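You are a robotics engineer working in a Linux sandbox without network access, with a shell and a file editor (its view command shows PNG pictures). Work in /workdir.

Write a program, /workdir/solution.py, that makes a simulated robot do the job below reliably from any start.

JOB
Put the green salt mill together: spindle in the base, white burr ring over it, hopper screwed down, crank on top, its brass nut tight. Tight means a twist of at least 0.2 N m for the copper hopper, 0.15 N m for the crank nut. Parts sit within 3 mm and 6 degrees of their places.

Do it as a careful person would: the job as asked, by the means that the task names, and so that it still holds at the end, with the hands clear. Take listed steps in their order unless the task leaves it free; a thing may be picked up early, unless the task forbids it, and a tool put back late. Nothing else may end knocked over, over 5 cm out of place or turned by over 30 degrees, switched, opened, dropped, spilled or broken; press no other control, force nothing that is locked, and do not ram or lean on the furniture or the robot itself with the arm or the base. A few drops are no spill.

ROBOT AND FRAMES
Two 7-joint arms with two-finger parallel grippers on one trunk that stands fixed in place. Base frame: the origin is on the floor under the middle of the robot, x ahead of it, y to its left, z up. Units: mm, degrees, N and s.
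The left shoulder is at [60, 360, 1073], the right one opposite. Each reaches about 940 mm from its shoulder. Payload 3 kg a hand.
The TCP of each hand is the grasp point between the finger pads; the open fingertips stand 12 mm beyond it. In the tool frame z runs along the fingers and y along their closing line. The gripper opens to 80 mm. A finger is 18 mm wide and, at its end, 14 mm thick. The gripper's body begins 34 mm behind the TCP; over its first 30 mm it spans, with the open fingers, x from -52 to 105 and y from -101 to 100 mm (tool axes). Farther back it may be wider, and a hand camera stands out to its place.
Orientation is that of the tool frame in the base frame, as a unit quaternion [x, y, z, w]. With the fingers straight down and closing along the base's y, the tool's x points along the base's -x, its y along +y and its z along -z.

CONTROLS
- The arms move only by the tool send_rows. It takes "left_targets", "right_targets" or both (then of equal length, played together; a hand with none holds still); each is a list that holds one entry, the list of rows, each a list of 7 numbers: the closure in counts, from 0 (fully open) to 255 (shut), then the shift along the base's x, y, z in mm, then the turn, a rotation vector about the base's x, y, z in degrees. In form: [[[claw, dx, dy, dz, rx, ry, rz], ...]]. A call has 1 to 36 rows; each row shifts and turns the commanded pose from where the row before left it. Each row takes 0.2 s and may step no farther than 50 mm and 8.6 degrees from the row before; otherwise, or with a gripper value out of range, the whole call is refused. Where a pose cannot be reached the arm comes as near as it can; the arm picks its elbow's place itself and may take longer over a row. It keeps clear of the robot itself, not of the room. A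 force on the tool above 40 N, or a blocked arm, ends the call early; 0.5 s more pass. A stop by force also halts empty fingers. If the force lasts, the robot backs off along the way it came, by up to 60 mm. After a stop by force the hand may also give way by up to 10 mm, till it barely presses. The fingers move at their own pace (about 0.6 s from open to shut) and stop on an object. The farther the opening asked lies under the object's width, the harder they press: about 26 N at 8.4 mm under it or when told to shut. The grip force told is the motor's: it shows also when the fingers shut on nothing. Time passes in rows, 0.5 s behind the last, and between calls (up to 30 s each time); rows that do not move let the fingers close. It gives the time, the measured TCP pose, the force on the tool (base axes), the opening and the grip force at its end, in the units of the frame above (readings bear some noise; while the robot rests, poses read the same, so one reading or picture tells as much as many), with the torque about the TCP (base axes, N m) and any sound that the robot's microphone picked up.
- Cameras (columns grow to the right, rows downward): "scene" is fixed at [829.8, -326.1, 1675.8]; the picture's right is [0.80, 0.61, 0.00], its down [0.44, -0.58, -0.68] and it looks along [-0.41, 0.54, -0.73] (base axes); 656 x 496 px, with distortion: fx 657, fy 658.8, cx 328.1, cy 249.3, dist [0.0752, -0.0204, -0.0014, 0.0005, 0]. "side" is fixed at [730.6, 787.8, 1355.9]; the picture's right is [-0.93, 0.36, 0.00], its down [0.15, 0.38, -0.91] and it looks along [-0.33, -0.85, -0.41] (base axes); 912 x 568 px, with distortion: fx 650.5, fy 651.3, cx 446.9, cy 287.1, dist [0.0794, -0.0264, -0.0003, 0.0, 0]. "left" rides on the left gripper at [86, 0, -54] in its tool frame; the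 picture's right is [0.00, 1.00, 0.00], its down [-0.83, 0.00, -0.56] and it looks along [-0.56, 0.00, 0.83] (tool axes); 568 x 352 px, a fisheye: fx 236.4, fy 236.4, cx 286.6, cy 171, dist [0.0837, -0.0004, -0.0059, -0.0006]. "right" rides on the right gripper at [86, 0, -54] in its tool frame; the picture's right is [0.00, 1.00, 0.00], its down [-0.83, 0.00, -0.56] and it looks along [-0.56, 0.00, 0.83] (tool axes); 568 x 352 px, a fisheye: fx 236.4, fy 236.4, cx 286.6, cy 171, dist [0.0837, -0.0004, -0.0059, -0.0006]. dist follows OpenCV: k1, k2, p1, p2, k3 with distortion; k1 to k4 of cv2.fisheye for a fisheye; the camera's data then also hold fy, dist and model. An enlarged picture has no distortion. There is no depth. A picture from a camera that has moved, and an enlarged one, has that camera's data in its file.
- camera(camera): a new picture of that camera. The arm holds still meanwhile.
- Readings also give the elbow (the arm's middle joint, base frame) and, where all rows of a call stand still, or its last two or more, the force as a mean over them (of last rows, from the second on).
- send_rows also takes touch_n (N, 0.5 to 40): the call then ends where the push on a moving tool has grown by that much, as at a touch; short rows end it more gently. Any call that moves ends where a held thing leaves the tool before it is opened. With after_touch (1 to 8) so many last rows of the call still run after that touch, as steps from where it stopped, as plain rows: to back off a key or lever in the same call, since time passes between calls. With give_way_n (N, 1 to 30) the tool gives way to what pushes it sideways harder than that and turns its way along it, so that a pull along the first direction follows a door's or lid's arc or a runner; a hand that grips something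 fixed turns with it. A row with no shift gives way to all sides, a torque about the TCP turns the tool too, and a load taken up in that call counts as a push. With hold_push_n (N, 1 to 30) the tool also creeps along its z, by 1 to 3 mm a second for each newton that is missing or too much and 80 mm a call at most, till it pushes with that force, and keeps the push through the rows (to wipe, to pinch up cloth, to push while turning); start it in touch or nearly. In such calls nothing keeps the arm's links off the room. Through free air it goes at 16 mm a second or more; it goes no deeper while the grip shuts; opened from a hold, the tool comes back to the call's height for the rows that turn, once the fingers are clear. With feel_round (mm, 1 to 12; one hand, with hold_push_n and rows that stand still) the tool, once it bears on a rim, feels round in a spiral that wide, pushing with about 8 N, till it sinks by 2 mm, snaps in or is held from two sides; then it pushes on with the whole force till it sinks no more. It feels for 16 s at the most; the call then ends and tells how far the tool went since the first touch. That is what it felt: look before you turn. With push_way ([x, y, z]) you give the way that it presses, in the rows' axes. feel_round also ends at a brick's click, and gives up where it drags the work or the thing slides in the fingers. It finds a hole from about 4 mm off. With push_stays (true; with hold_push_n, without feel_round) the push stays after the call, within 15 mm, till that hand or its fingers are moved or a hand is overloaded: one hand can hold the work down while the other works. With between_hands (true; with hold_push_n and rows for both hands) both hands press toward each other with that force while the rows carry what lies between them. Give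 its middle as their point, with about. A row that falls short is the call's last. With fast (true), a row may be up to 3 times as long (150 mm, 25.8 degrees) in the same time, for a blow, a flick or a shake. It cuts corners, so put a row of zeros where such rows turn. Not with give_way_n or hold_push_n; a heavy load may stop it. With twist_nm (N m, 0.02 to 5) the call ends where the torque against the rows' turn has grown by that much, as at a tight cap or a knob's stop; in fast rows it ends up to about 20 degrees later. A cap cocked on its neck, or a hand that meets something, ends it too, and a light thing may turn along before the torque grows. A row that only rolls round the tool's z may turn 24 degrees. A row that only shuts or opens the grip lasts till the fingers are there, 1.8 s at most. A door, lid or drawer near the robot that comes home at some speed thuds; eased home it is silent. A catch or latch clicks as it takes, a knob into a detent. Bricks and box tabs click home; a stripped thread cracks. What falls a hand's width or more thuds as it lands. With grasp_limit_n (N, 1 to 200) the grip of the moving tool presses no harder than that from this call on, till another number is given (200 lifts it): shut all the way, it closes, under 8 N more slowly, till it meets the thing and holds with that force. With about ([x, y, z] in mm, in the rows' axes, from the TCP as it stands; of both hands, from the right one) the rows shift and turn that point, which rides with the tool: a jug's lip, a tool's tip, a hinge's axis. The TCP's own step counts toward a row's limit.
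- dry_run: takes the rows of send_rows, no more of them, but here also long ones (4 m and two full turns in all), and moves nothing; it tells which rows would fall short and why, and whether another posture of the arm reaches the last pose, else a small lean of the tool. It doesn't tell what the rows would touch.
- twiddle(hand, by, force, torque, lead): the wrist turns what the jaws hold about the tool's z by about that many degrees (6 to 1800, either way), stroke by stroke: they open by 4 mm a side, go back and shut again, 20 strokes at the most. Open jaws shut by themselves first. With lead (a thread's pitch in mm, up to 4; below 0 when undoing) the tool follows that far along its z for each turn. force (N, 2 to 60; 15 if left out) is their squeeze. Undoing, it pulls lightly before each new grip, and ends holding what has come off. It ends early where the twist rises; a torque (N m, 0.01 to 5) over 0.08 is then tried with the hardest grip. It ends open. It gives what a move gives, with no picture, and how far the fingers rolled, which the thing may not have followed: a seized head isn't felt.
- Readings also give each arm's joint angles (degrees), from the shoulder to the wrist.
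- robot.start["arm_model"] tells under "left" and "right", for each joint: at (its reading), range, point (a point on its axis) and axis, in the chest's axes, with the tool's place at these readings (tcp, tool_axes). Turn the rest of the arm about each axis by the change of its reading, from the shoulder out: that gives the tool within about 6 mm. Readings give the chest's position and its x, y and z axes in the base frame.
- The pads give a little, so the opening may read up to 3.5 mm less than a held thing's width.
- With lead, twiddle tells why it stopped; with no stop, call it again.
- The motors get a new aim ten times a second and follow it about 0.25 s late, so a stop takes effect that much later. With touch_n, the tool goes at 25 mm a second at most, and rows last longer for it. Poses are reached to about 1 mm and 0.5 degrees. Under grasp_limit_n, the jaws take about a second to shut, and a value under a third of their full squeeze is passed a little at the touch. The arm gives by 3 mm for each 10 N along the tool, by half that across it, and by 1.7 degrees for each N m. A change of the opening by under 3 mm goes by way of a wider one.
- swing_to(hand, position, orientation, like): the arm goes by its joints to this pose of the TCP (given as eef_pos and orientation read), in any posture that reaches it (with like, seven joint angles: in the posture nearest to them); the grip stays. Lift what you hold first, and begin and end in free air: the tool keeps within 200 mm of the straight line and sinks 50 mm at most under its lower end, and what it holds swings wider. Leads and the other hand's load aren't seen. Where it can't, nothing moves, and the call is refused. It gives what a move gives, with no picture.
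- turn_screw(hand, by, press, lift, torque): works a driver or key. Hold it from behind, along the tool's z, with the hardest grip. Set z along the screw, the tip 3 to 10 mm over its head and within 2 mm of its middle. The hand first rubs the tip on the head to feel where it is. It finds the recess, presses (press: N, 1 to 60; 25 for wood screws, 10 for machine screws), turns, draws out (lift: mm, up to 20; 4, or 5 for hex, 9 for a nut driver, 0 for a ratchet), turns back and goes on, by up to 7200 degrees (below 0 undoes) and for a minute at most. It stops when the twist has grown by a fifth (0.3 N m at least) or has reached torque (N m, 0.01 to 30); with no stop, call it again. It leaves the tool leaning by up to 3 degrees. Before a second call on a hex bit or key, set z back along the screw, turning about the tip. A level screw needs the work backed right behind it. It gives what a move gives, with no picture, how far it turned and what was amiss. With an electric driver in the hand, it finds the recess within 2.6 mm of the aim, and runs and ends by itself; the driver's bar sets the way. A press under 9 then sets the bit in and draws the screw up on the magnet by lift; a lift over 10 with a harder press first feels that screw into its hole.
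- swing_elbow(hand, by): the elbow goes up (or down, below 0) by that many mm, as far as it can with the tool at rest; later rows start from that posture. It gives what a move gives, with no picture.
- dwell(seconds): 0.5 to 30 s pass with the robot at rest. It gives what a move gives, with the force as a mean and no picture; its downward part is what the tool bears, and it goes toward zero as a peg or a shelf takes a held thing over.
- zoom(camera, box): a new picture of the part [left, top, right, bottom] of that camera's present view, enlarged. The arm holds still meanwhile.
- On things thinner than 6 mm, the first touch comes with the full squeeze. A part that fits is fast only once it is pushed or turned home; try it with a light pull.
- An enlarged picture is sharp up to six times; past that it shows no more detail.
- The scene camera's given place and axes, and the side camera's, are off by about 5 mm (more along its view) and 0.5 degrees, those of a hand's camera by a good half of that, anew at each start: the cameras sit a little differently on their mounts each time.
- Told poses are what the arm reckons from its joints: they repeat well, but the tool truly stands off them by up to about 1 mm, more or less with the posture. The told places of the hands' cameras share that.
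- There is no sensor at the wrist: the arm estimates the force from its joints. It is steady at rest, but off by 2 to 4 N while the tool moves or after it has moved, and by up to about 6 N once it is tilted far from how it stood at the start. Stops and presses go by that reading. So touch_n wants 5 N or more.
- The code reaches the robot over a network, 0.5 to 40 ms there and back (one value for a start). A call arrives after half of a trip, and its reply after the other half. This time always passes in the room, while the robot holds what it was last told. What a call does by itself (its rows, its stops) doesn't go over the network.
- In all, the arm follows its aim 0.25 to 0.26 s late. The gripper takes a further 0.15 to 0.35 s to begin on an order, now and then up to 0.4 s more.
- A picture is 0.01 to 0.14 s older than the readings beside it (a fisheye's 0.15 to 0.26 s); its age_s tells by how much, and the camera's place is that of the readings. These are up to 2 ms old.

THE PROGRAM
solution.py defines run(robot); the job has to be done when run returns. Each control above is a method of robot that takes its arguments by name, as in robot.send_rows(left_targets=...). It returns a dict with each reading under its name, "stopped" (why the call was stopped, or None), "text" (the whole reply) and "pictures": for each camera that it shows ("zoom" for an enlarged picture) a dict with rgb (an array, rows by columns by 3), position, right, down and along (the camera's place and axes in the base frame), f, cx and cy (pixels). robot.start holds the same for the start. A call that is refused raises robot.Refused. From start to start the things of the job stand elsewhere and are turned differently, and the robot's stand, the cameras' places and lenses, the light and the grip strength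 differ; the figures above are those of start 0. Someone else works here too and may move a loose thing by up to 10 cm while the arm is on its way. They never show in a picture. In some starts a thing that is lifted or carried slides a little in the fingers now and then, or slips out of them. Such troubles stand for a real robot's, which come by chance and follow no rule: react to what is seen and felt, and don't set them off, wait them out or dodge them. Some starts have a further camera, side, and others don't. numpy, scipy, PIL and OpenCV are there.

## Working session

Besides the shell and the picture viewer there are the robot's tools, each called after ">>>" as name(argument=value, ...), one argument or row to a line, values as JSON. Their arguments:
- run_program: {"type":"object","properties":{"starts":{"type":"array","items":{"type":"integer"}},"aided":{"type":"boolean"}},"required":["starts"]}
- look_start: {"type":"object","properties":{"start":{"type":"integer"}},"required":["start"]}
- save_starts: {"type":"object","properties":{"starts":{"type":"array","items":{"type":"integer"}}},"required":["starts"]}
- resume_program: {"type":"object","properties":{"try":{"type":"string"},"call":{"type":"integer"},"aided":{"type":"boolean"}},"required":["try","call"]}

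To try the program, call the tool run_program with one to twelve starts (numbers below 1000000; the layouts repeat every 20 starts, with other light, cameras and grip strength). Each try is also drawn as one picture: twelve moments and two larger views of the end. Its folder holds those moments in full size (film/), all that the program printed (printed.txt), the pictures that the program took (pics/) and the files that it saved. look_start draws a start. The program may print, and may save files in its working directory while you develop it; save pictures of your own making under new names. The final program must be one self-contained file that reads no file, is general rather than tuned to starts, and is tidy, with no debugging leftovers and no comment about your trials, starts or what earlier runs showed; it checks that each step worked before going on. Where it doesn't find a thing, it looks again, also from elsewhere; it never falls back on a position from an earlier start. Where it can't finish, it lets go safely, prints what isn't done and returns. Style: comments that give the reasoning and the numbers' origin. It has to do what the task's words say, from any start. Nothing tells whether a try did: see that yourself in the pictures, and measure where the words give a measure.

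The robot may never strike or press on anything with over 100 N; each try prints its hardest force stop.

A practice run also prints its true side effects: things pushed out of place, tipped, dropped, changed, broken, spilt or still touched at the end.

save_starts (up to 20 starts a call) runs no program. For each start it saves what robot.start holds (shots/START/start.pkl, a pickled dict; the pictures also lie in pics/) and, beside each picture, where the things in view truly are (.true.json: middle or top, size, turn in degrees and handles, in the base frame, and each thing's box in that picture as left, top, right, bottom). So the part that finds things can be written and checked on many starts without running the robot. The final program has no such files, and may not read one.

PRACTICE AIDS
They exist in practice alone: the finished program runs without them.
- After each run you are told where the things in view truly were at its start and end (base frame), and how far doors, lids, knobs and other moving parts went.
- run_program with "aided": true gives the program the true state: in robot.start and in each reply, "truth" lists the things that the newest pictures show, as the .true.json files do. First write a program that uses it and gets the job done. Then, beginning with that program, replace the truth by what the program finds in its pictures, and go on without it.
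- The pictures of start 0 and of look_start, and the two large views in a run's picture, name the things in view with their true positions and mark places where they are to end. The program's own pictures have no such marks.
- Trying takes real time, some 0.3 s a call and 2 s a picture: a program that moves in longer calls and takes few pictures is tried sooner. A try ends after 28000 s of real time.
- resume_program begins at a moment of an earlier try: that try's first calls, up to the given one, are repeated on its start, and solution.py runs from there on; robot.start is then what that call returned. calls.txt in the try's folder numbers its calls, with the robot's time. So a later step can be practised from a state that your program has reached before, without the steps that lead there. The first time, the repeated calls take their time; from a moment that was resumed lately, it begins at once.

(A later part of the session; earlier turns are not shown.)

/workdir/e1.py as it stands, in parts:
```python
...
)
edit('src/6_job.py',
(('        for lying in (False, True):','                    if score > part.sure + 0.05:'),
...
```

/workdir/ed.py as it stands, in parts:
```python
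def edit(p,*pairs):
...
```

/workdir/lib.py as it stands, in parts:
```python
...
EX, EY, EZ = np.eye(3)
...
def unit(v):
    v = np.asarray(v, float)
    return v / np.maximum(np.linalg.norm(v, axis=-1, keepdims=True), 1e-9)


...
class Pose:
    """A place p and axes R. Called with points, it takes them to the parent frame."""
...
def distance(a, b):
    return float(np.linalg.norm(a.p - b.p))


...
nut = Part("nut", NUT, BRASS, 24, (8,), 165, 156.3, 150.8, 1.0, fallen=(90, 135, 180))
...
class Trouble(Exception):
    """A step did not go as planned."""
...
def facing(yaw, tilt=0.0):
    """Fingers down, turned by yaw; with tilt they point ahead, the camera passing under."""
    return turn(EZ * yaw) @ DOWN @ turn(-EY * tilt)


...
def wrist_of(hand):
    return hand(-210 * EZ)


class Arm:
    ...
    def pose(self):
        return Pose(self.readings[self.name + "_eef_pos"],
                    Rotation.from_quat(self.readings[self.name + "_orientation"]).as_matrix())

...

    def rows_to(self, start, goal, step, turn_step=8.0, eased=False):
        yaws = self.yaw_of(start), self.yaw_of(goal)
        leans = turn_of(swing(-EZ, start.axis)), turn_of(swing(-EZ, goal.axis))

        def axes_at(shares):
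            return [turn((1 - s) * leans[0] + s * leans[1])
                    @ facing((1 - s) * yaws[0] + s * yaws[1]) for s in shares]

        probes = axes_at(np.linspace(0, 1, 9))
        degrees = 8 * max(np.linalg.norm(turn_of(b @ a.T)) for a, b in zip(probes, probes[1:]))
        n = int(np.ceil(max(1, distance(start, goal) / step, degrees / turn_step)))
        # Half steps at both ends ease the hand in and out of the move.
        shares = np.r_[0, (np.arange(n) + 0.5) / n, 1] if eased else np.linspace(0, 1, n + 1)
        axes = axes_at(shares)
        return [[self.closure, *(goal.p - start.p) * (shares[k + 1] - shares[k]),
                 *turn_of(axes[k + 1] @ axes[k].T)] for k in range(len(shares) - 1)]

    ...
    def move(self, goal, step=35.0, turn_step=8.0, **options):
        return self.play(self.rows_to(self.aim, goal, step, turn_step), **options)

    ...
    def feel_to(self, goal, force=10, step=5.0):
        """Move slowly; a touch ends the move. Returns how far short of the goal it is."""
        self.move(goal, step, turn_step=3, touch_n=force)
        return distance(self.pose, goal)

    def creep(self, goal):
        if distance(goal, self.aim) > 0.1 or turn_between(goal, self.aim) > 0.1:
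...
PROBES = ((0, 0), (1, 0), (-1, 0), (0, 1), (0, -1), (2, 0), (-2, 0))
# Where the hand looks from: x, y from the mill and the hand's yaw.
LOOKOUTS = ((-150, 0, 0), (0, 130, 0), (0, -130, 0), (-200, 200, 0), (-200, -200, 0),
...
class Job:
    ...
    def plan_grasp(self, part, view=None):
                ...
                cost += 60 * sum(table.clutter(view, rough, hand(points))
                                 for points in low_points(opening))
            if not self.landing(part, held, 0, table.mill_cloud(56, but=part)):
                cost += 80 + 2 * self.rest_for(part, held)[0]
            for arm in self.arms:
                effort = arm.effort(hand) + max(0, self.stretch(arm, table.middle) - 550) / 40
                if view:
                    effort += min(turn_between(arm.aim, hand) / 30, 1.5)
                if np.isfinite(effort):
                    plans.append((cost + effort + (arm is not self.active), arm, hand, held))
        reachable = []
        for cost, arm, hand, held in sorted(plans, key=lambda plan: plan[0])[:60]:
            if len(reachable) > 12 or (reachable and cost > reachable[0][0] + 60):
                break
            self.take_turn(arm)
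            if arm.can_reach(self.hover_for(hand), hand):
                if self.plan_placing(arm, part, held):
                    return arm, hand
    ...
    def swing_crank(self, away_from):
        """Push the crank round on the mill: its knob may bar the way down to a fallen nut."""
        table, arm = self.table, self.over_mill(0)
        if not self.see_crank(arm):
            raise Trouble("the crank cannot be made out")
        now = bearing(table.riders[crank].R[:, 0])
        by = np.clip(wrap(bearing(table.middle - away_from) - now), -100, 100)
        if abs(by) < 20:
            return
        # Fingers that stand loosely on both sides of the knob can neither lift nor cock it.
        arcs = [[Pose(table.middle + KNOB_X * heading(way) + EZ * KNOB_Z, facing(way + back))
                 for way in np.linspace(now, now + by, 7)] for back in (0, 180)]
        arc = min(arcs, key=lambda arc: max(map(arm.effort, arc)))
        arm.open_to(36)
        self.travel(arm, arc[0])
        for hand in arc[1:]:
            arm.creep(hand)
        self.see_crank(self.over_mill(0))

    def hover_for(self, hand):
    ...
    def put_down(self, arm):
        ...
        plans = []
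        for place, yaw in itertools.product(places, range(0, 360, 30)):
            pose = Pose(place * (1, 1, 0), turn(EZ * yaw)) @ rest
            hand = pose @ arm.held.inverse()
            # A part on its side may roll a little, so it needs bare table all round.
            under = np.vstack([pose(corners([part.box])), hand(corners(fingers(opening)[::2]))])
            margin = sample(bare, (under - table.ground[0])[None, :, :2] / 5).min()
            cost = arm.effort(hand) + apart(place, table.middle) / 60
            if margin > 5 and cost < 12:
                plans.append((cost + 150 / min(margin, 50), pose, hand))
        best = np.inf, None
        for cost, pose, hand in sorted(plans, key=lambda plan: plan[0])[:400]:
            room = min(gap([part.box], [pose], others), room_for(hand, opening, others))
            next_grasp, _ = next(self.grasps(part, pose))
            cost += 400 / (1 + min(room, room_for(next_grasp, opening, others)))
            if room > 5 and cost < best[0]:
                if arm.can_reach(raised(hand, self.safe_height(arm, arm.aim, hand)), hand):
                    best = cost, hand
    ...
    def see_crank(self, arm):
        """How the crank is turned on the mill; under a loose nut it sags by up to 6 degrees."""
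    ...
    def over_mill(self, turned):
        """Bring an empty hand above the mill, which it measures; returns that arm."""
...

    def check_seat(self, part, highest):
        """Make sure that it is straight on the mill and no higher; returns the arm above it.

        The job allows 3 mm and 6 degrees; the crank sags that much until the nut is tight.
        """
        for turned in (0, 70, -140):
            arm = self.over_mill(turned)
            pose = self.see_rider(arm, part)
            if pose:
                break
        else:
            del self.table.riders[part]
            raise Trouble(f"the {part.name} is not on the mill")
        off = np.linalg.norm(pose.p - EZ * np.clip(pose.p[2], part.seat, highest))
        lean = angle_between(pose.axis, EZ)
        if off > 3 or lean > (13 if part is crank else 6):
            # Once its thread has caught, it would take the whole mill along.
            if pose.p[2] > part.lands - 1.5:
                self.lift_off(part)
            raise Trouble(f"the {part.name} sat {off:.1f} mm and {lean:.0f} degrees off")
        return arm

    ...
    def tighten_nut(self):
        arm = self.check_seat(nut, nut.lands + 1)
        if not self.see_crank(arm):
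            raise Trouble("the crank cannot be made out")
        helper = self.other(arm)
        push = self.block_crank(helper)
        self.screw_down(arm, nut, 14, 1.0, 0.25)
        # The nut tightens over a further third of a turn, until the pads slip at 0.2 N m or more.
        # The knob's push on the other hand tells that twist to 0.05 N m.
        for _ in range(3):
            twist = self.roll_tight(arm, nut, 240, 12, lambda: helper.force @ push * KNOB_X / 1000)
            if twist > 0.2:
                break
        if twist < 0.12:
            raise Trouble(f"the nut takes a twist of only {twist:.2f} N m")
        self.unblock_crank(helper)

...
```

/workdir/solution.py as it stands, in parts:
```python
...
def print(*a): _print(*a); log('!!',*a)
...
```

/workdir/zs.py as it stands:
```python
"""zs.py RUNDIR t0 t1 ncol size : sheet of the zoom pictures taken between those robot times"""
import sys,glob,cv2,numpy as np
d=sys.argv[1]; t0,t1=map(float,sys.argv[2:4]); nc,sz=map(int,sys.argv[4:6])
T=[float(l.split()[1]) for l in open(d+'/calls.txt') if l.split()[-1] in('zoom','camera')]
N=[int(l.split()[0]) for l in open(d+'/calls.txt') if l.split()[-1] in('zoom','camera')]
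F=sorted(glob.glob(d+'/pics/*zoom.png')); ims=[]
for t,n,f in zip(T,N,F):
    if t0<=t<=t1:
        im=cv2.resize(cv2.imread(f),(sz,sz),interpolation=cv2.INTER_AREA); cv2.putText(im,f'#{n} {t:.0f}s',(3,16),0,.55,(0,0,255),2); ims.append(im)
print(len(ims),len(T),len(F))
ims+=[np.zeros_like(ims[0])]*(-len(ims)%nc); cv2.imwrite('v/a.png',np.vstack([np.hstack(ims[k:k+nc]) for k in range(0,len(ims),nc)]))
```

```bash
cd /workdir && python3 - <<'EOF'
from ed import edit
edit('src/4_arm.py',
("""    def rows_to(self, start, goal""",'''    def underside(self, hand):
        """The forearm's lowest point, with 10 mm to spare.

        It ends in a drum across the wrist, 80 mm in radius, that stands out by 130 mm. A hand
        that tilts sideways to the arm turns the drum's end down.
        """
        wrist = wrist_of(hand)
        dip = abs(unit(np.cross((wrist - self.shoulder) * (1, 1, 0), hand.axis))[2])
        return wrist[2] - 130 * dip - 80 * np.sqrt(max(0, 1 - dip ** 2)) - 10

    def rows_to(self, start, goal'''),
('''        """Move slowly; a touch ends the move. Returns how far short of the goal it is."""
        self.move(goal, step, turn_step=3, touch_n=force)
        return distance(self.pose, goal)
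''','''        """Move slowly; a touch ends the move. Returns how far short of the goal it is."""
        self.move(goal, step, turn_step=3, touch_n=force)
        # Where the arm itself touches, the goal is out of reach however near it is.
        return np.inf if "leant on" in self.readings["text"] else distance(self.pose, goal)
'''))
edit('src/6_job.py',
("                if np.isfinite(effort):\n","                if np.isfinite(effort) and arm.underside(hand) > table.level:\n"),
("            if margin > 5 and cost < 12:\n","            if margin > 5 and cost < 12 and arm.underside(hand) > table.level:\n"))
EOF
./build.sh && python3 -c "import solution" && awk 'length>100' solution.py; cmp solution.py lib.py
cat > und.py <<'EOF'
from lib import *
a=Arm.__new__(Arm); a.shoulder=np.array([60,360,1073.])
for p,y,t in (((531,301,934),-75,50),((509,448,942.6),-59,55),((531,301,934),-30,50),((510,289,933.6),-150,49),((517,293,934),30,42),((517,293,934),-90,42),((517,293,941),-90,42),((517,293,926),-90,42),((517,293,926),-90,0)):
    print(p,y,t,round(a.underside(Pose(p,facing(y,-t)))-918,1),round(a.underside(Pose(p,facing(y,t)))-918,1))
EOF
python3 und.py; sed -n '/def rest_for/,/def landing/p' src/6_job.py; grep -c "leant on" runs/083_start138/log.txt; grep "leant on" runs/083_start138/log.txt | cut -c1-60
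```

```text
(531, 301, 934) -75 50 -6.4 -10.0
(509, 448, 942.6) -59 55 -15.4 -17.3
(531, 301, 934) -30 50 22.4 2.6
(510, 289, 933.6) -150 49 -4.2 10.0
(517, 293, 934) 30 42 36.1 21.5
(517, 293, 934) -90 42 17.8 15.9
(517, 293, 941) -90 42 24.8 22.9
(517, 293, 926) -90 42 9.8 7.9
(517, 293, 926) -90 0 128.0 128.0
    def rest_for(self, part, held):
        """(cost, pose) of the best way to leave a held part on the table, as far as the hand tilts.

        That is upright, else on its side, and the spindle on its side rather than on its pin.
        The last few degrees it topples by itself, but past 110 degrees the nut falls on its head.
        """
        rests = [(np.inf, None)]
        for tilt in range(-60, 61):
            pose = self.table.dropped(part, Pose(R=facing(0, tilt) @ held.R))
            hand = (pose @ held.inverse()).shifted(-EZ * self.table.level)
            if hand(corners(BODY))[:, 2].min() > 4 and hand(corners(fingers(0)))[:, 2].min() > -1:
                lean = angle_between(pose.axis, EZ)
                on_side = abs(lean - (spindle.fallen[0] if part is spindle else 87))
                cost = min(lean + 50 * (part is spindle), 25 + on_side + 2 * max(0, lean - 100))
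                rests.append((cost, pose))
        return min(rests, key=lambda rest: rest[0])

    def landing(self, part, held, yaw, others):
4
    [941.5] left send_rows {'touch_n': 7} -> [531.1, 301.5, 
    [943.3] left send_rows {'touch_n': 7} -> [531.7, 301.5, 
    [944.6] left dwell {'seconds': 0.8} -> [531.7, 301.5, 93
    [948.3] left send_rows {} -> [530.8, 301.0, 1173.8] yaw 
```

```bash
cd /workdir && python3 - <<'EOF'
from ed import edit
edit('src/4_arm.py',
("""        It ends in a drum across the wrist, 80 mm in radius, that stands out by 130 mm. A hand
        that tilts sideways to the arm turns the drum's end down.
""","""        Its end is taken as a drum across the wrist, 80 mm in radius, that stands out by 130 mm.
        A hand that tilts sideways to the arm turns the drum's end down.
"""))
EOF
./build.sh && python3 -c "import solution" && awk 'length>100' solution.py; cmp solution.py lib.py; cp solution.py final_084.py; grep -n "readings" solution.py | head -20
```

```text
723:    def __init__(self, robot, name, readings):
724:        self.robot, self.name, self.readings = robot, name, readings
727:        self.shoulder = np.array(readings["chest position"]) + first_joint
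739:        return Pose(self.readings[self.name + "_eef_pos"],
740:                    Rotation.from_quat(self.readings[self.name + "_orientation"]).as_matrix())
744:        return self.readings[self.name + "_width"]
748:        return np.array(self.readings[self.name + "_wrist_force"])
752:        return np.array(self.readings[self.name + "_ft_torque"])
756:        self.readings.update(reply)
867:        return np.inf if "leant on" in self.readings["text"] else distance(self.pose, goal)
894:        roll = self.side * (self.readings[self.name + "_joint angles"][6] + 45)  # -45: its middle
1121:        readings = [self.recognise(part, guess, view, 5)]
1122:        if part.fallen and (readings[0][1] < 0.8 or guess.axis[2] < 0.9):
1123:            readings += tried((0, *part.fallen), 2)
1124:            if max(score for _, score in readings) < 0.65:
1125:                readings += tried(SLANTS, 1)
1126:            best, _ = max(readings, key=lambda reading: reading[1])
1127:            readings.append(self.recognise(part, part.reversed(best), view, 4))
1128:        readings.sort(key=lambda reading: (reading[0].axis[2] < 0.9, -reading[1]))
1129:        return plainest(readings)
```

>>> run_program(
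  starts=[142,143,144,145,146,147,148,149,150,151,152,153],
)

```text
start 142: the program ran to its end; ended at 969 s after 402 calls; force stops 0; side effects: none; picture: runs/084_start142/film.png
truly, at the start (base frame, mm): salt mill base middle [488.0, 90.0, 953.0], turned -97.0 degrees; burr spindle middle [434.0, 160.0, 928.0], turned -85.0 degrees; burr ring middle [546.0, -53.0, 929.0], turned 55.0 degrees; mill crank middle [426.0, 271.0, 937.0], turned 86.0 degrees; copper hopper middle [457.0, -93.0, 955.0], turned -55.0 degrees; crank nut middle [569.0, 316.0, 926.0], turned -123.0 degrees; spindle block middle [507.0, 230.0, 928.0], turned -96.0 degrees; cooling rack middle [755.0, 440.0, 927.0], turned -90.0 degrees; dinner plate middle [745.0, 80.0, 930.0], turned -90.0 degrees
truly, at the end (base frame, mm): salt mill base middle [487.0, 91.0, 953.0], turned -116.0 degrees; burr spindle middle [487.0, 91.0, 1019.0], turned 46.0 degrees; burr ring middle [487.0, 91.0, 985.0], turned -73.0 degrees; mill crank middle [504.0, 53.0, 1077.0], turned -66.0 degrees; copper hopper middle [487.0, 91.0, 1015.0], turned -167.0 degrees; crank nut middle [487.0, 90.0, 1077.0], turned 83.0 degrees; spindle block middle [507.0, 230.0, 928.0], turned -96.0 degrees
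truly, parts that move: end drawer slides from 0 (shut) to 400 (open) mm: 0 at the start, 0 to 0 on the way, 0 at the end; linen drawer slides from 0 (shut) to 400 (open) mm: 0 at the start, 0 to 0 on the way, 0 at the end
spindle: as it is held, the spindle cannot be brought to the mill
The mill is together.

start 143: the program ran to its end; ended at 916 s after 379 calls; force stops 0; side effects: none; picture: runs/084_start143/film.png
truly, at the start (base frame, mm): salt mill base middle [644.0, -77.0, 953.0], turned 118.0 degrees; burr spindle middle [686.0, 188.0, 976.0], turned -86.0 degrees; burr ring middle [560.0, -223.0, 929.0], turned -66.0 degrees; mill crank middle [592.0, 35.0, 937.0], turned -5.0 degrees; copper hopper middle [686.0, -213.0, 955.0], turned 41.0 degrees; crank nut middle [604.0, 88.0, 926.0], turned 10.0 degrees; spindle block middle [697.0, 75.0, 928.0], turned -90.0 degrees; cooling rack middle [905.0, 290.0, 927.0], turned -90.0 degrees
truly, at the end (base frame, mm): salt mill base middle [644.0, -78.0, 953.0], turned 103.0 degrees; burr spindle middle [644.0, -78.0, 1019.0], turned -17.0 degrees; burr ring middle [644.0, -78.0, 985.0], turned -157.0 degrees; mill crank middle [629.0, -39.0, 1077.0], turned 111.0 degrees; copper hopper middle [644.0, -78.0, 1015.0], turned -35.0 degrees; crank nut middle [643.0, -77.0, 1077.0], turned -2.0 degrees
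truly, parts that move: end drawer slides from 0 (shut) to 400 (open) mm: 0 at the start, 0 to 0 on the way, 0 at the end; linen drawer slides from 0 (shut) to 400 (open) mm: 0 at the start, 0 to 0 on the way, 0 at the end
The mill is together.

start 144: the program ran to its end; ended at 861 s after 375 calls; force stops 0; side effects: none; picture: runs/084_start144/film.png
truly, at the start (base frame, mm): salt mill base middle [618.0, -67.0, 953.0], turned -85.0 degrees; burr spindle middle [618.0, 145.0, 976.0], turned -21.0 degrees; burr ring middle [500.0, -11.0, 929.0], turned -110.0 degrees; mill crank middle [545.0, 90.0, 937.0], turned -71.0 degrees; copper hopper middle [615.0, -228.0, 955.0], turned 115.0 degrees; crank nut middle [537.0, -188.0, 926.0], turned -43.0 degrees; spindle block middle [647.0, 75.0, 928.0], turned -90.0 degrees; cooling rack middle [855.0, 290.0, 927.0], turned -90.0 degrees
truly, at the end (base frame, mm): salt mill base middle [617.0, -66.0, 953.0], turned -103.0 degrees; burr spindle middle [617.0, -66.0, 1019.0], turned 43.0 degrees; burr ring middle [617.0, -66.0, 985.0], turned -179.0 degrees; mill crank middle [602.0, -27.0, 1077.0], turned 111.0 degrees; copper hopper middle [617.0, -66.0, 1015.0], turned 32.0 degrees; crank nut middle [617.0, -65.0, 1077.0], turned -39.0 degrees
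truly, parts that move: end drawer slides from 0 (shut) to 400 (open) mm: 0 at the start, 0 to 0 on the way, 0 at the end; linen drawer slides from 0 (shut) to 400 (open) mm: 0 at the start, 0 to 0 on the way, 0 at the end
The mill is together.

start 145: the program ran to its end; ended at 886 s after 367 calls; force stops 0; side effects: none; picture: runs/084_start145/film.png
truly, at the start (base frame, mm): salt mill base middle [511.0, -8.0, 953.0], turned -102.0 degrees; burr spindle middle [482.0, 93.0, 976.0], turned -17.0 degrees; burr ring middle [393.0, -15.0, 929.0], turned 74.0 degrees; mill crank middle [424.0, 236.0, 937.0], turned -128.0 degrees; copper hopper middle [486.0, -130.0, 955.0], turned -98.0 degrees; crank nut middle [562.0, 242.0, 926.0], turned 72.0 degrees; spindle block middle [547.0, 125.0, 928.0], turned -90.0 degrees; cooling rack middle [755.0, 340.0, 927.0], turned -90.0 degrees; kitchen roll middle [945.0, -135.0, 1033.0], turned -90.0 degrees; dinner plate middle [745.0, -20.0, 930.0], turned -90.0 degrees
truly, at the end (base frame, mm): salt mill base middle [510.0, -8.0, 953.0], turned -121.0 degrees; burr spindle middle [510.0, -9.0, 1019.0], turned -12.0 degrees; burr ring middle [511.0, -9.0, 985.0], turned 73.0 degrees; mill crank middle [528.0, -46.0, 1077.0], turned -64.0 degrees; copper hopper middle [510.0, -8.0, 1015.0], turned 172.0 degrees; crank nut middle [511.0, -9.0, 1077.0], turned -37.0 degrees
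truly, parts that move: end drawer slides from 0 (shut) to 400 (open) mm: 0 at the start, 0 to 0 on the way, 0 at the end
The mill is together.

start 146: the program ran to its end; ended at 891 s after 371 calls; force stops 0; side effects: none; picture: runs/084_start146/film.png
truly, at the start (base frame, mm): salt mill base middle [422.0, 50.0, 953.0], turned -42.0 degrees; burr spindle middle [530.0, 202.0, 976.0], turned 27.0 degrees; burr ring middle [555.0, -190.0, 929.0], turned 56.0 degrees; mill crank middle [438.0, 178.0, 937.0], turned -20.0 degrees; copper hopper middle [489.0, -102.0, 955.0], turned 25.0 degrees; crank nut middle [463.0, -180.0, 926.0], turned -124.0 degrees; spindle block middle [547.0, 125.0, 928.0], turned -90.0 degrees; cooling rack middle [755.0, 340.0, 927.0], turned -90.0 degrees; dinner plate middle [745.0, -20.0, 930.0], turned -90.0 degrees
truly, at the end (base frame, mm): salt mill base middle [421.0, 50.0, 953.0], turned -52.0 degrees; burr spindle middle [421.0, 50.0, 1019.0], turned 101.0 degrees; burr ring middle [421.0, 50.0, 985.0], turned -116.0 degrees; mill crank middle [408.0, 90.0, 1077.0], turned 109.0 degrees; copper hopper middle [421.0, 50.0, 1015.0], turned -45.0 degrees; crank nut middle [421.0, 51.0, 1077.0], turned -72.0 degrees
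truly, parts that move: end drawer slides from 0 (shut) to 400 (open) mm: 0 at the start, 0 to 0 on the way, 0 at the end; linen drawer slides from 0 (shut) to 400 (open) mm: 0 at the start, 0 to 0 on the way, 0 at the end
The mill is together.

start 147: the program ran to its end; ended at 836 s after 344 calls; force stops 0; side effects: none; picture: runs/084_start147/film.png
truly, at the start (base frame, mm): salt mill base middle [576.0, 70.0, 953.0], turned 89.0 degrees; burr spindle middle [499.0, 178.0, 976.0], turned -60.0 degrees; burr ring middle [471.0, -40.0, 929.0], turned 5.0 degrees; mill crank middle [489.0, 234.0, 937.0], turned 176.0 degrees; copper hopper middle [570.0, -51.0, 955.0], turned 67.0 degrees; crank nut middle [527.0, -126.0, 926.0], turned 50.0 degrees; spindle block middle [597.0, 175.0, 928.0], turned -90.0 degrees; cooling rack middle [805.0, 390.0, 927.0], turned -90.0 degrees; dinner plate middle [795.0, 30.0, 930.0], turned -90.0 degrees
truly, at the end (base frame, mm): salt mill base middle [575.0, 70.0, 953.0], turned 72.0 degrees; burr spindle middle [575.0, 71.0, 1019.0], turned -10.0 degrees; burr ring middle [575.0, 70.0, 985.0], turned -29.0 degrees; mill crank middle [556.0, 107.0, 1077.0], turned 118.0 degrees; copper hopper middle [575.0, 70.0, 1015.0], turned -40.0 degrees; crank nut middle [575.0, 71.0, 1077.0], turned 51.0 degrees
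truly, parts that move: end drawer slides from 0 (shut) to 400 (open) mm: 0 at the start, 0 to 0 on the way, 0 at the end; linen drawer slides from 0 (shut) to 400 (open) mm: 0 at the start, 0 to 0 on the way, 0 at the end
The mill is together.

start 148: the program ran to its end; ended at 921 s after 373 calls; force stops 0; side effects: none; picture: runs/084_start148/film.png
truly, at the start (base frame, mm): salt mill base middle [485.0, 256.0, 953.0], turned 2.0 degrees; burr spindle middle [616.0, 357.0, 976.0], turned 78.0 degrees; burr ring middle [507.0, 15.0, 929.0], turned -31.0 degrees; mill crank middle [504.0, 420.0, 937.0], turned -68.0 degrees; copper hopper middle [597.0, 66.0, 955.0], turned 44.0 degrees; crank nut middle [582.0, 166.0, 926.0], turned 111.0 degrees; spindle block middle [597.0, 275.0, 928.0], turned -90.0 degrees; cooling rack middle [805.0, 490.0, 927.0], turned -90.0 degrees
truly, at the end (base frame, mm): salt mill base middle [484.0, 257.0, 953.0], turned -17.0 degrees; burr spindle middle [484.0, 256.0, 1019.0], turned 175.0 degrees; burr ring middle [484.0, 256.0, 985.0], turned 79.0 degrees; mill crank middle [507.0, 222.0, 1077.0], turned -57.0 degrees; copper hopper middle [484.0, 257.0, 1015.0], turned -40.0 degrees; crank nut middle [485.0, 256.0, 1077.0], turned 146.0 degrees
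truly, parts that move: end drawer slides from 0 (shut) to 400 (open) mm: 0 at the start, 0 to 0 on the way, 0 at the end; linen drawer slides from 0 (shut) to 400 (open) mm: 0 at the start, 0 to 0 on the way, 0 at the end
nut: the crank cannot be made out
The mill is together.

start 149: the program ran to its end; ended at 845 s after 358 calls; force stops 0; side effects: none; picture: runs/084_start149/film.png
truly, at the start (base frame, mm): salt mill base middle [580.0, -27.0, 953.0], turned -82.0 degrees; burr spindle middle [471.0, 150.0, 976.0], turned 176.0 degrees; burr ring middle [496.0, -150.0, 929.0], turned 165.0 degrees; mill crank middle [517.0, 141.0, 937.0], turned -87.0 degrees; copper hopper middle [598.0, -148.0, 955.0], turned 72.0 degrees; crank nut middle [569.0, 190.0, 926.0], turned 85.0 degrees; spindle block middle [597.0, 125.0, 928.0], turned -90.0 degrees; dinner plate middle [795.0, -20.0, 930.0], turned -90.0 degrees; cooling rack middle [805.0, 340.0, 927.0], turned -90.0 degrees; end drawer middle [625.0, 28.0, 770.0], slid to 0.0 (shut 0.0, open 400.0)
truly, at the end (base frame, mm): salt mill base middle [579.0, -27.0, 953.0], turned -94.0 degrees; burr spindle middle [579.0, -28.0, 1019.0], turned 143.0 degrees; burr ring middle [580.0, -27.0, 985.0], turned 133.0 degrees; mill crank middle [580.0, -69.0, 1077.0], turned -89.0 degrees; copper hopper middle [579.0, -27.0, 1015.0], turned -1.0 degrees; crank nut middle [579.0, -28.0, 1077.0], turned -36.0 degrees
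truly, parts that move: end drawer slides from 0 (shut) to 400 (open) mm: 0 at the start, 0 to 0 on the way, 0 at the end; linen drawer slides from 0 (shut) to 400 (open) mm: 0 at the start, 0 to 0 on the way, 0 at the end
The mill is together.

start 150: the program ran to its end; ended at 1015 s after 497 calls; force stops 0; side effects: none; picture: runs/084_start150/film.png
truly, at the start (base frame, mm): salt mill base middle [581.0, 167.0, 953.0], turned 6.0 degrees; burr spindle middle [490.0, -4.0, 976.0], turned -39.0 degrees; burr ring middle [587.0, 58.0, 929.0], turned 4.0 degrees; mill crank middle [458.0, 172.0, 937.0], turned 138.0 degrees; copper hopper middle [572.0, -14.0, 955.0], turned 97.0 degrees; crank nut middle [498.0, 56.0, 926.0], turned 94.0 degrees; spindle block middle [597.0, 275.0, 928.0], turned -90.0 degrees; cooling rack middle [805.0, 490.0, 927.0], turned -90.0 degrees; dinner plate middle [795.0, 130.0, 930.0], turned -90.0 degrees
truly, at the end (base frame, mm): salt mill base middle [581.0, 168.0, 953.0], turned -13.0 degrees; burr spindle middle [581.0, 167.0, 1019.0], turned -134.0 degrees; burr ring middle [581.0, 168.0, 985.0], turned -117.0 degrees; mill crank middle [598.0, 130.0, 1077.0], turned -66.0 degrees; copper hopper middle [581.0, 168.0, 1015.0], turned 15.0 degrees; crank nut middle [582.0, 167.0, 1077.0], turned -132.0 degrees
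truly, parts that move: end drawer slides from 0 (shut) to 400 (open) mm: 0 at the start, 0 to 0 on the way, 0 at the end
burr ring: as it is held, the burr ring cannot be brought to the mill
nut: the nut caught 2 mm above its place
The mill is together.

start 151: the program ran to its end; ended at 907 s after 391 calls; force stops 0; side effects: none; picture: runs/084_start151/film.png
truly, at the start (base frame, mm): salt mill base middle [573.0, -7.0, 953.0], turned -159.0 degrees; burr spindle middle [464.0, -78.0, 976.0], turned -77.0 degrees; burr ring middle [457.0, -160.0, 929.0], turned 65.0 degrees; mill crank middle [528.0, 196.0, 937.0], turned 15.0 degrees; copper hopper middle [597.0, -132.0, 955.0], turned 164.0 degrees; crank nut middle [455.0, -8.0, 926.0], turned 20.0 degrees; spindle block middle [597.0, 125.0, 928.0], turned -90.0 degrees; dinner plate middle [795.0, -20.0, 930.0], turned -90.0 degrees
truly, at the end (base frame, mm): salt mill base middle [574.0, -5.0, 953.0], turned 180.0 degrees; burr spindle middle [574.0, -6.0, 1019.0], turned -145.0 degrees; burr ring middle [574.0, -5.0, 985.0], turned 21.0 degrees; mill crank middle [583.0, -46.0, 1077.0], turned -77.0 degrees; copper hopper middle [574.0, -5.0, 1015.0], turned 82.0 degrees; crank nut middle [574.0, -6.0, 1077.0], turned 157.0 degrees
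truly, parts that move: end drawer slides from 0 (shut) to 400 (open) mm: 0 at the start, 0 to 0 on the way, 0 at the end; linen drawer slides from 0 (shut) to 400 (open) mm: 0 at the start, 0 to 0 on the way, 0 at the end
spindle: the spindle sat 3.4 mm and 0 degrees off
spindle: the spindle sat 3.6 mm and 0 degrees off
spindle: the spindle sat 3.4 mm and 0 degrees off
spindle: the spindle sat 3.8 mm and 0 degrees off
spindle: the spindle sat 3.5 mm and 0 degrees off
The mill is together.

start 152: the program ran to its end; ended at 841 s after 353 calls; force stops 0; side effects: none; picture: runs/084_start152/film.png
truly, at the start (base frame, mm): salt mill base middle [546.0, 76.0, 953.0], turned -76.0 degrees; burr spindle middle [489.0, 329.0, 976.0], turned 138.0 degrees; burr ring middle [560.0, 344.0, 929.0], turned 144.0 degrees; mill crank middle [460.0, 219.0, 937.0], turned -90.0 degrees; copper hopper middle [430.0, -54.0, 955.0], turned 39.0 degrees; crank nut middle [602.0, -33.0, 926.0], turned -114.0 degrees; spindle block middle [597.0, 225.0, 928.0], turned -90.0 degrees; cooling rack middle [805.0, 440.0, 927.0], turned -90.0 degrees; dinner plate middle [795.0, 80.0, 930.0], turned -90.0 degrees
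truly, at the end (base frame, mm): salt mill base middle [546.0, 76.0, 953.0], turned -96.0 degrees; burr spindle middle [546.0, 76.0, 1019.0], turned -132.0 degrees; burr ring middle [546.0, 76.0, 985.0], turned 108.0 degrees; mill crank middle [564.0, 39.0, 1077.0], turned -65.0 degrees; copper hopper middle [546.0, 76.0, 1015.0], turned -36.0 degrees; crank nut middle [546.0, 75.0, 1077.0], turned -72.0 degrees
truly, parts that move: end drawer slides from 0 (shut) to 400 (open) mm: 0 at the start, 0 to 0 on the way, 0 at the end; linen drawer slides from 0 (shut) to 400 (open) mm: 0 at the start, 0 to 0 on the way, 0 at the end
The mill is together.

start 153: the program ran to its end; ended at 900 s after 376 calls; force stops 0; side effects: none; picture: runs/084_start153/film.png
truly, at the start (base frame, mm): salt mill base middle [437.0, 92.0, 953.0], turned -80.0 degrees; burr spindle middle [510.0, -92.0, 976.0], turned 36.0 degrees; burr ring middle [414.0, -13.0, 929.0], turned 103.0 degrees; mill crank middle [383.0, 220.0, 937.0], turned -140.0 degrees; copper hopper middle [482.0, -25.0, 955.0], turned -90.0 degrees; crank nut middle [340.0, 32.0, 926.0], turned -111.0 degrees; cooling rack middle [705.0, 440.0, 927.0], turned -90.0 degrees; dinner plate middle [695.0, 80.0, 930.0], turned -90.0 degrees; kitchen roll middle [895.0, -35.0, 1033.0], turned -90.0 degrees; spindle block middle [497.0, 225.0, 928.0], turned -90.0 degrees
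truly, at the end (base frame, mm): salt mill base middle [437.0, 92.0, 953.0], turned -101.0 degrees; burr spindle middle [437.0, 91.0, 1019.0], turned -9.0 degrees; burr ring middle [437.0, 92.0, 985.0], turned 155.0 degrees; mill crank middle [457.0, 55.0, 1077.0], turned -61.0 degrees; copper hopper middle [437.0, 92.0, 1015.0], turned -175.0 degrees; crank nut middle [438.0, 91.0, 1077.0], turned 21.0 degrees; spindle block middle [497.0, 225.0, 928.0], turned -90.0 degrees
truly, parts that move: end drawer slides from 0 (shut) to 400 (open) mm: 0 at the start, 0 to 0 on the way, 0 at the end
crank: the crank is no longer there
The mill is together.
```

```bash
cd /workdir; sed -n 55,112p runs/084_start151/calls.txt | awk '{printf "%s:%s:%s  ", $1,$2,$NF}'; echo; python3 zs.py runs/084_start151 75 135 6 300; grep -h "spindle sat" runs/*/printed.txt | sort | uniq -c
```

```text
55:108.6:dwell  56:112.3:send_rows  57:113.6:dwell  58:115.3:send_rows  59:117.4:send_rows  60:118.3:send_rows  61:119.7:dwell  62:119.7:zoom  63:120.2:zoom  64:121.7:dwell  65:122.4:send_rows  66:123.7:dwell  67:123.7:zoom  68:124.2:zoom  69:125.0:send_rows  70:126.3:dwell  71:126.3:zoom  72:126.8:zoom  73:127.8:send_rows  74:129.1:dwell  75:129.1:zoom  76:129.6:zoom  77:130.5:send_rows  78:131.8:dwell  79:131.8:zoom  80:132.3:zoom  81:133.2:send_rows  82:134.5:dwell  83:134.5:zoom  84:135.1:zoom  85:137.6:dry_run  86:137.6:dry_run  87:139.3:send_rows  88:140.5:send_rows  89:143.0:send_rows  90:143.7:send_rows  91:145.0:dwell  92:145.0:zoom  93:148.4:dry_run  94:148.4:dry_run  95:149.6:send_rows  96:151.7:send_rows  97:159.4:send_rows  98:160.7:dwell  99:160.7:zoom  100:162.5:send_rows  101:163.8:send_rows  102:165.2:dwell  103:166.3:send_rows  104:167.6:dwell  105:168.7:send_rows  106:170.0:dwell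  107:171.1:send_rows  108:172.4:dwell  109:173.5:send_rows  110:174.8:dwell  111:176.1:send_rows  112:177.4:send_rows  
13 65 65
      2 spindle: the spindle sat 3.4 mm and 0 degrees off
      1 spindle: the spindle sat 3.5 mm and 0 degrees off
      1 spindle: the spindle sat 3.6 mm and 0 degrees off
      1 spindle: the spindle sat 3.8 mm and 0 degrees off
```

View /workdir/v/a.png

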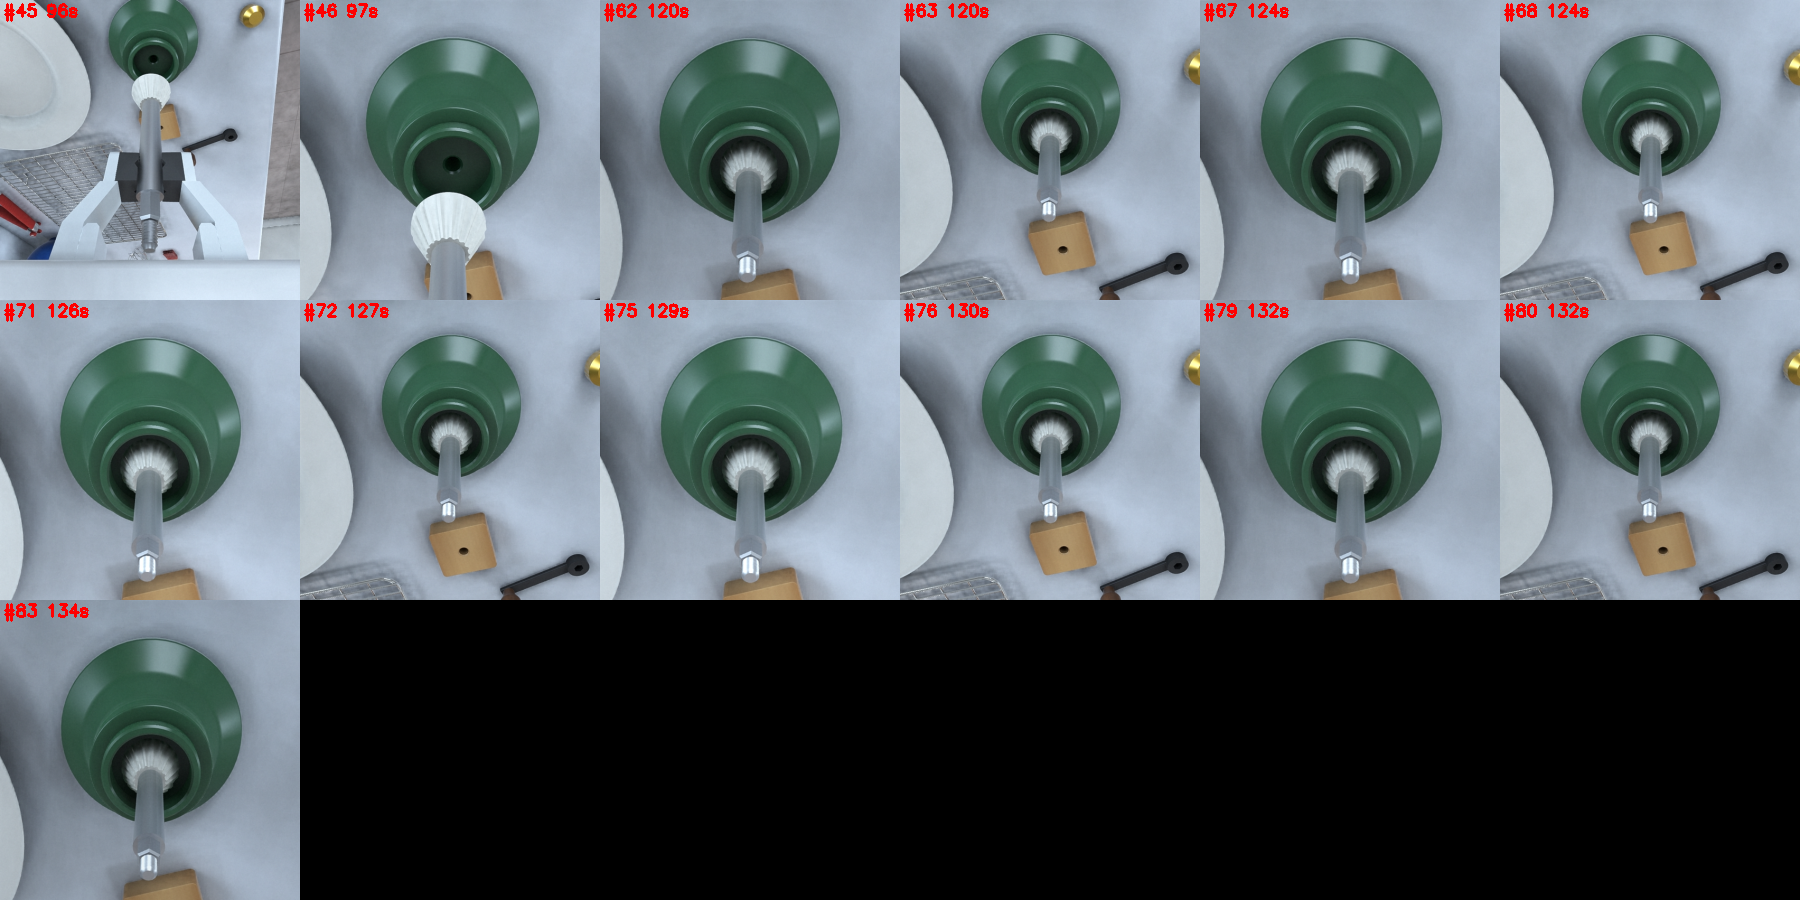

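```bash
cd /workdir && python3 - <<'EOF'
from ed import edit
edit('src/6_job.py',
("""        off = np.linalg.norm(pose.p - EZ * np.clip(pose.p[2], part.seat, highest))
""","""        # Nothing can sink below its seat: such a reading is the picture's error in depth.
        off = np.linalg.norm(pose.p - EZ * min(pose.p[2], highest))
"""),
("""        table, arm = self.table, self.over_mill(0)
        if not self.see_crank(arm):
            raise Trouble("the crank cannot be made out")
""","""        table, arm = self.table, self.find_crank()
"""),
("        self.see_crank(self.over_mill(0))\n","        self.find_crank()\n"),
("""        arm = self.check_seat(nut, nut.lands + 1)
        if not self.see_crank(arm):
            raise Trouble("the crank cannot be made out")
""","""        self.check_seat(nut, nut.lands + 1)
        arm = self.find_crank()
"""),
("""    def check_seat(self, part, highest):
""",'''    def find_crank(self):
        """See how the crank is turned, from other sides if need be; returns the arm above it."""
        for turned in SIDES:
            arm = self.over_mill(turned)
            if self.see_crank(arm):
                return arm
        raise Trouble("the crank cannot be made out")

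    def check_seat(self, part, highest):
'''),
("        for turned in (0, 70, -140):\n","        for turned in SIDES:\n"),
("""# Where the hand looks from""","""SIDES = (0, 70, -140)   # turns of the hand over the mill, one after the other, for a better view
# Where the hand looks from"""))
EOF
./build.sh && python3 -c "import solution" && awk 'length>100' solution.py; cmp solution.py lib.py; diff final_084.py solution.py; cp solution.py final_085.py; head -20 solution.py
```

```text
1164a1165
> SIDES = (0, 70, -140)   # turns of the hand over the mill, one after the other, for a better view
1385,1387c1386
<         table, arm = self.table, self.over_mill(0)
<         if not self.see_crank(arm):
<             raise Trouble("the crank cannot be made out")
---
>         table, arm = self.table, self.find_crank()
1400c1399
<         self.see_crank(self.over_mill(0))
---
>         self.find_crank()
1751a1751,1758
>     def find_crank(self):
>         """See how the crank is turned, from other sides if need be; returns the arm above it."""
>         for turned in SIDES:
>             arm = self.over_mill(turned)
>             if self.see_crank(arm):
>                 return arm
>         raise Trouble("the crank cannot be made out")
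> 
1757c1764
<         for turned in (0, 70, -140):
---
>         for turned in SIDES:
1765c1772,1773
<         off = np.linalg.norm(pose.p - EZ * np.clip(pose.p[2], part.seat, highest))
---
>         # Nothing can sink below its seat: such a reading is the picture's error in depth.
>         off = np.linalg.norm(pose.p - EZ * min(pose.p[2], highest))
1860,1862c1868,1869
<         arm = self.check_seat(nut, nut.lands + 1)
<         if not self.see_crank(arm):
<             raise Trouble("the crank cannot be made out")
---
>         self.check_seat(nut, nut.lands + 1)
>         arm = self.find_crank()
"""Put the salt mill together: spindle, burr ring, hopper, crank, nut.

Things are found by matching their known shapes to the edges in the hand cameras' pictures.
Each part is measured three times: on the table, in the fingers together with the mill, and on
the mill. A step that does not check out raises Trouble; the part is then looked for again and
the step repeated. For the nut, the other hand keeps the crank from turning and feels the twist.
"""
import contextlib
import itertools

import cv2
import numpy as np
from scipy.spatial.transform import Rotation

EX, EY, EZ = np.eye(3)


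# ---------------------------------------------------------------------------
# Poses
# ---------------------------------------------------------------------------
```

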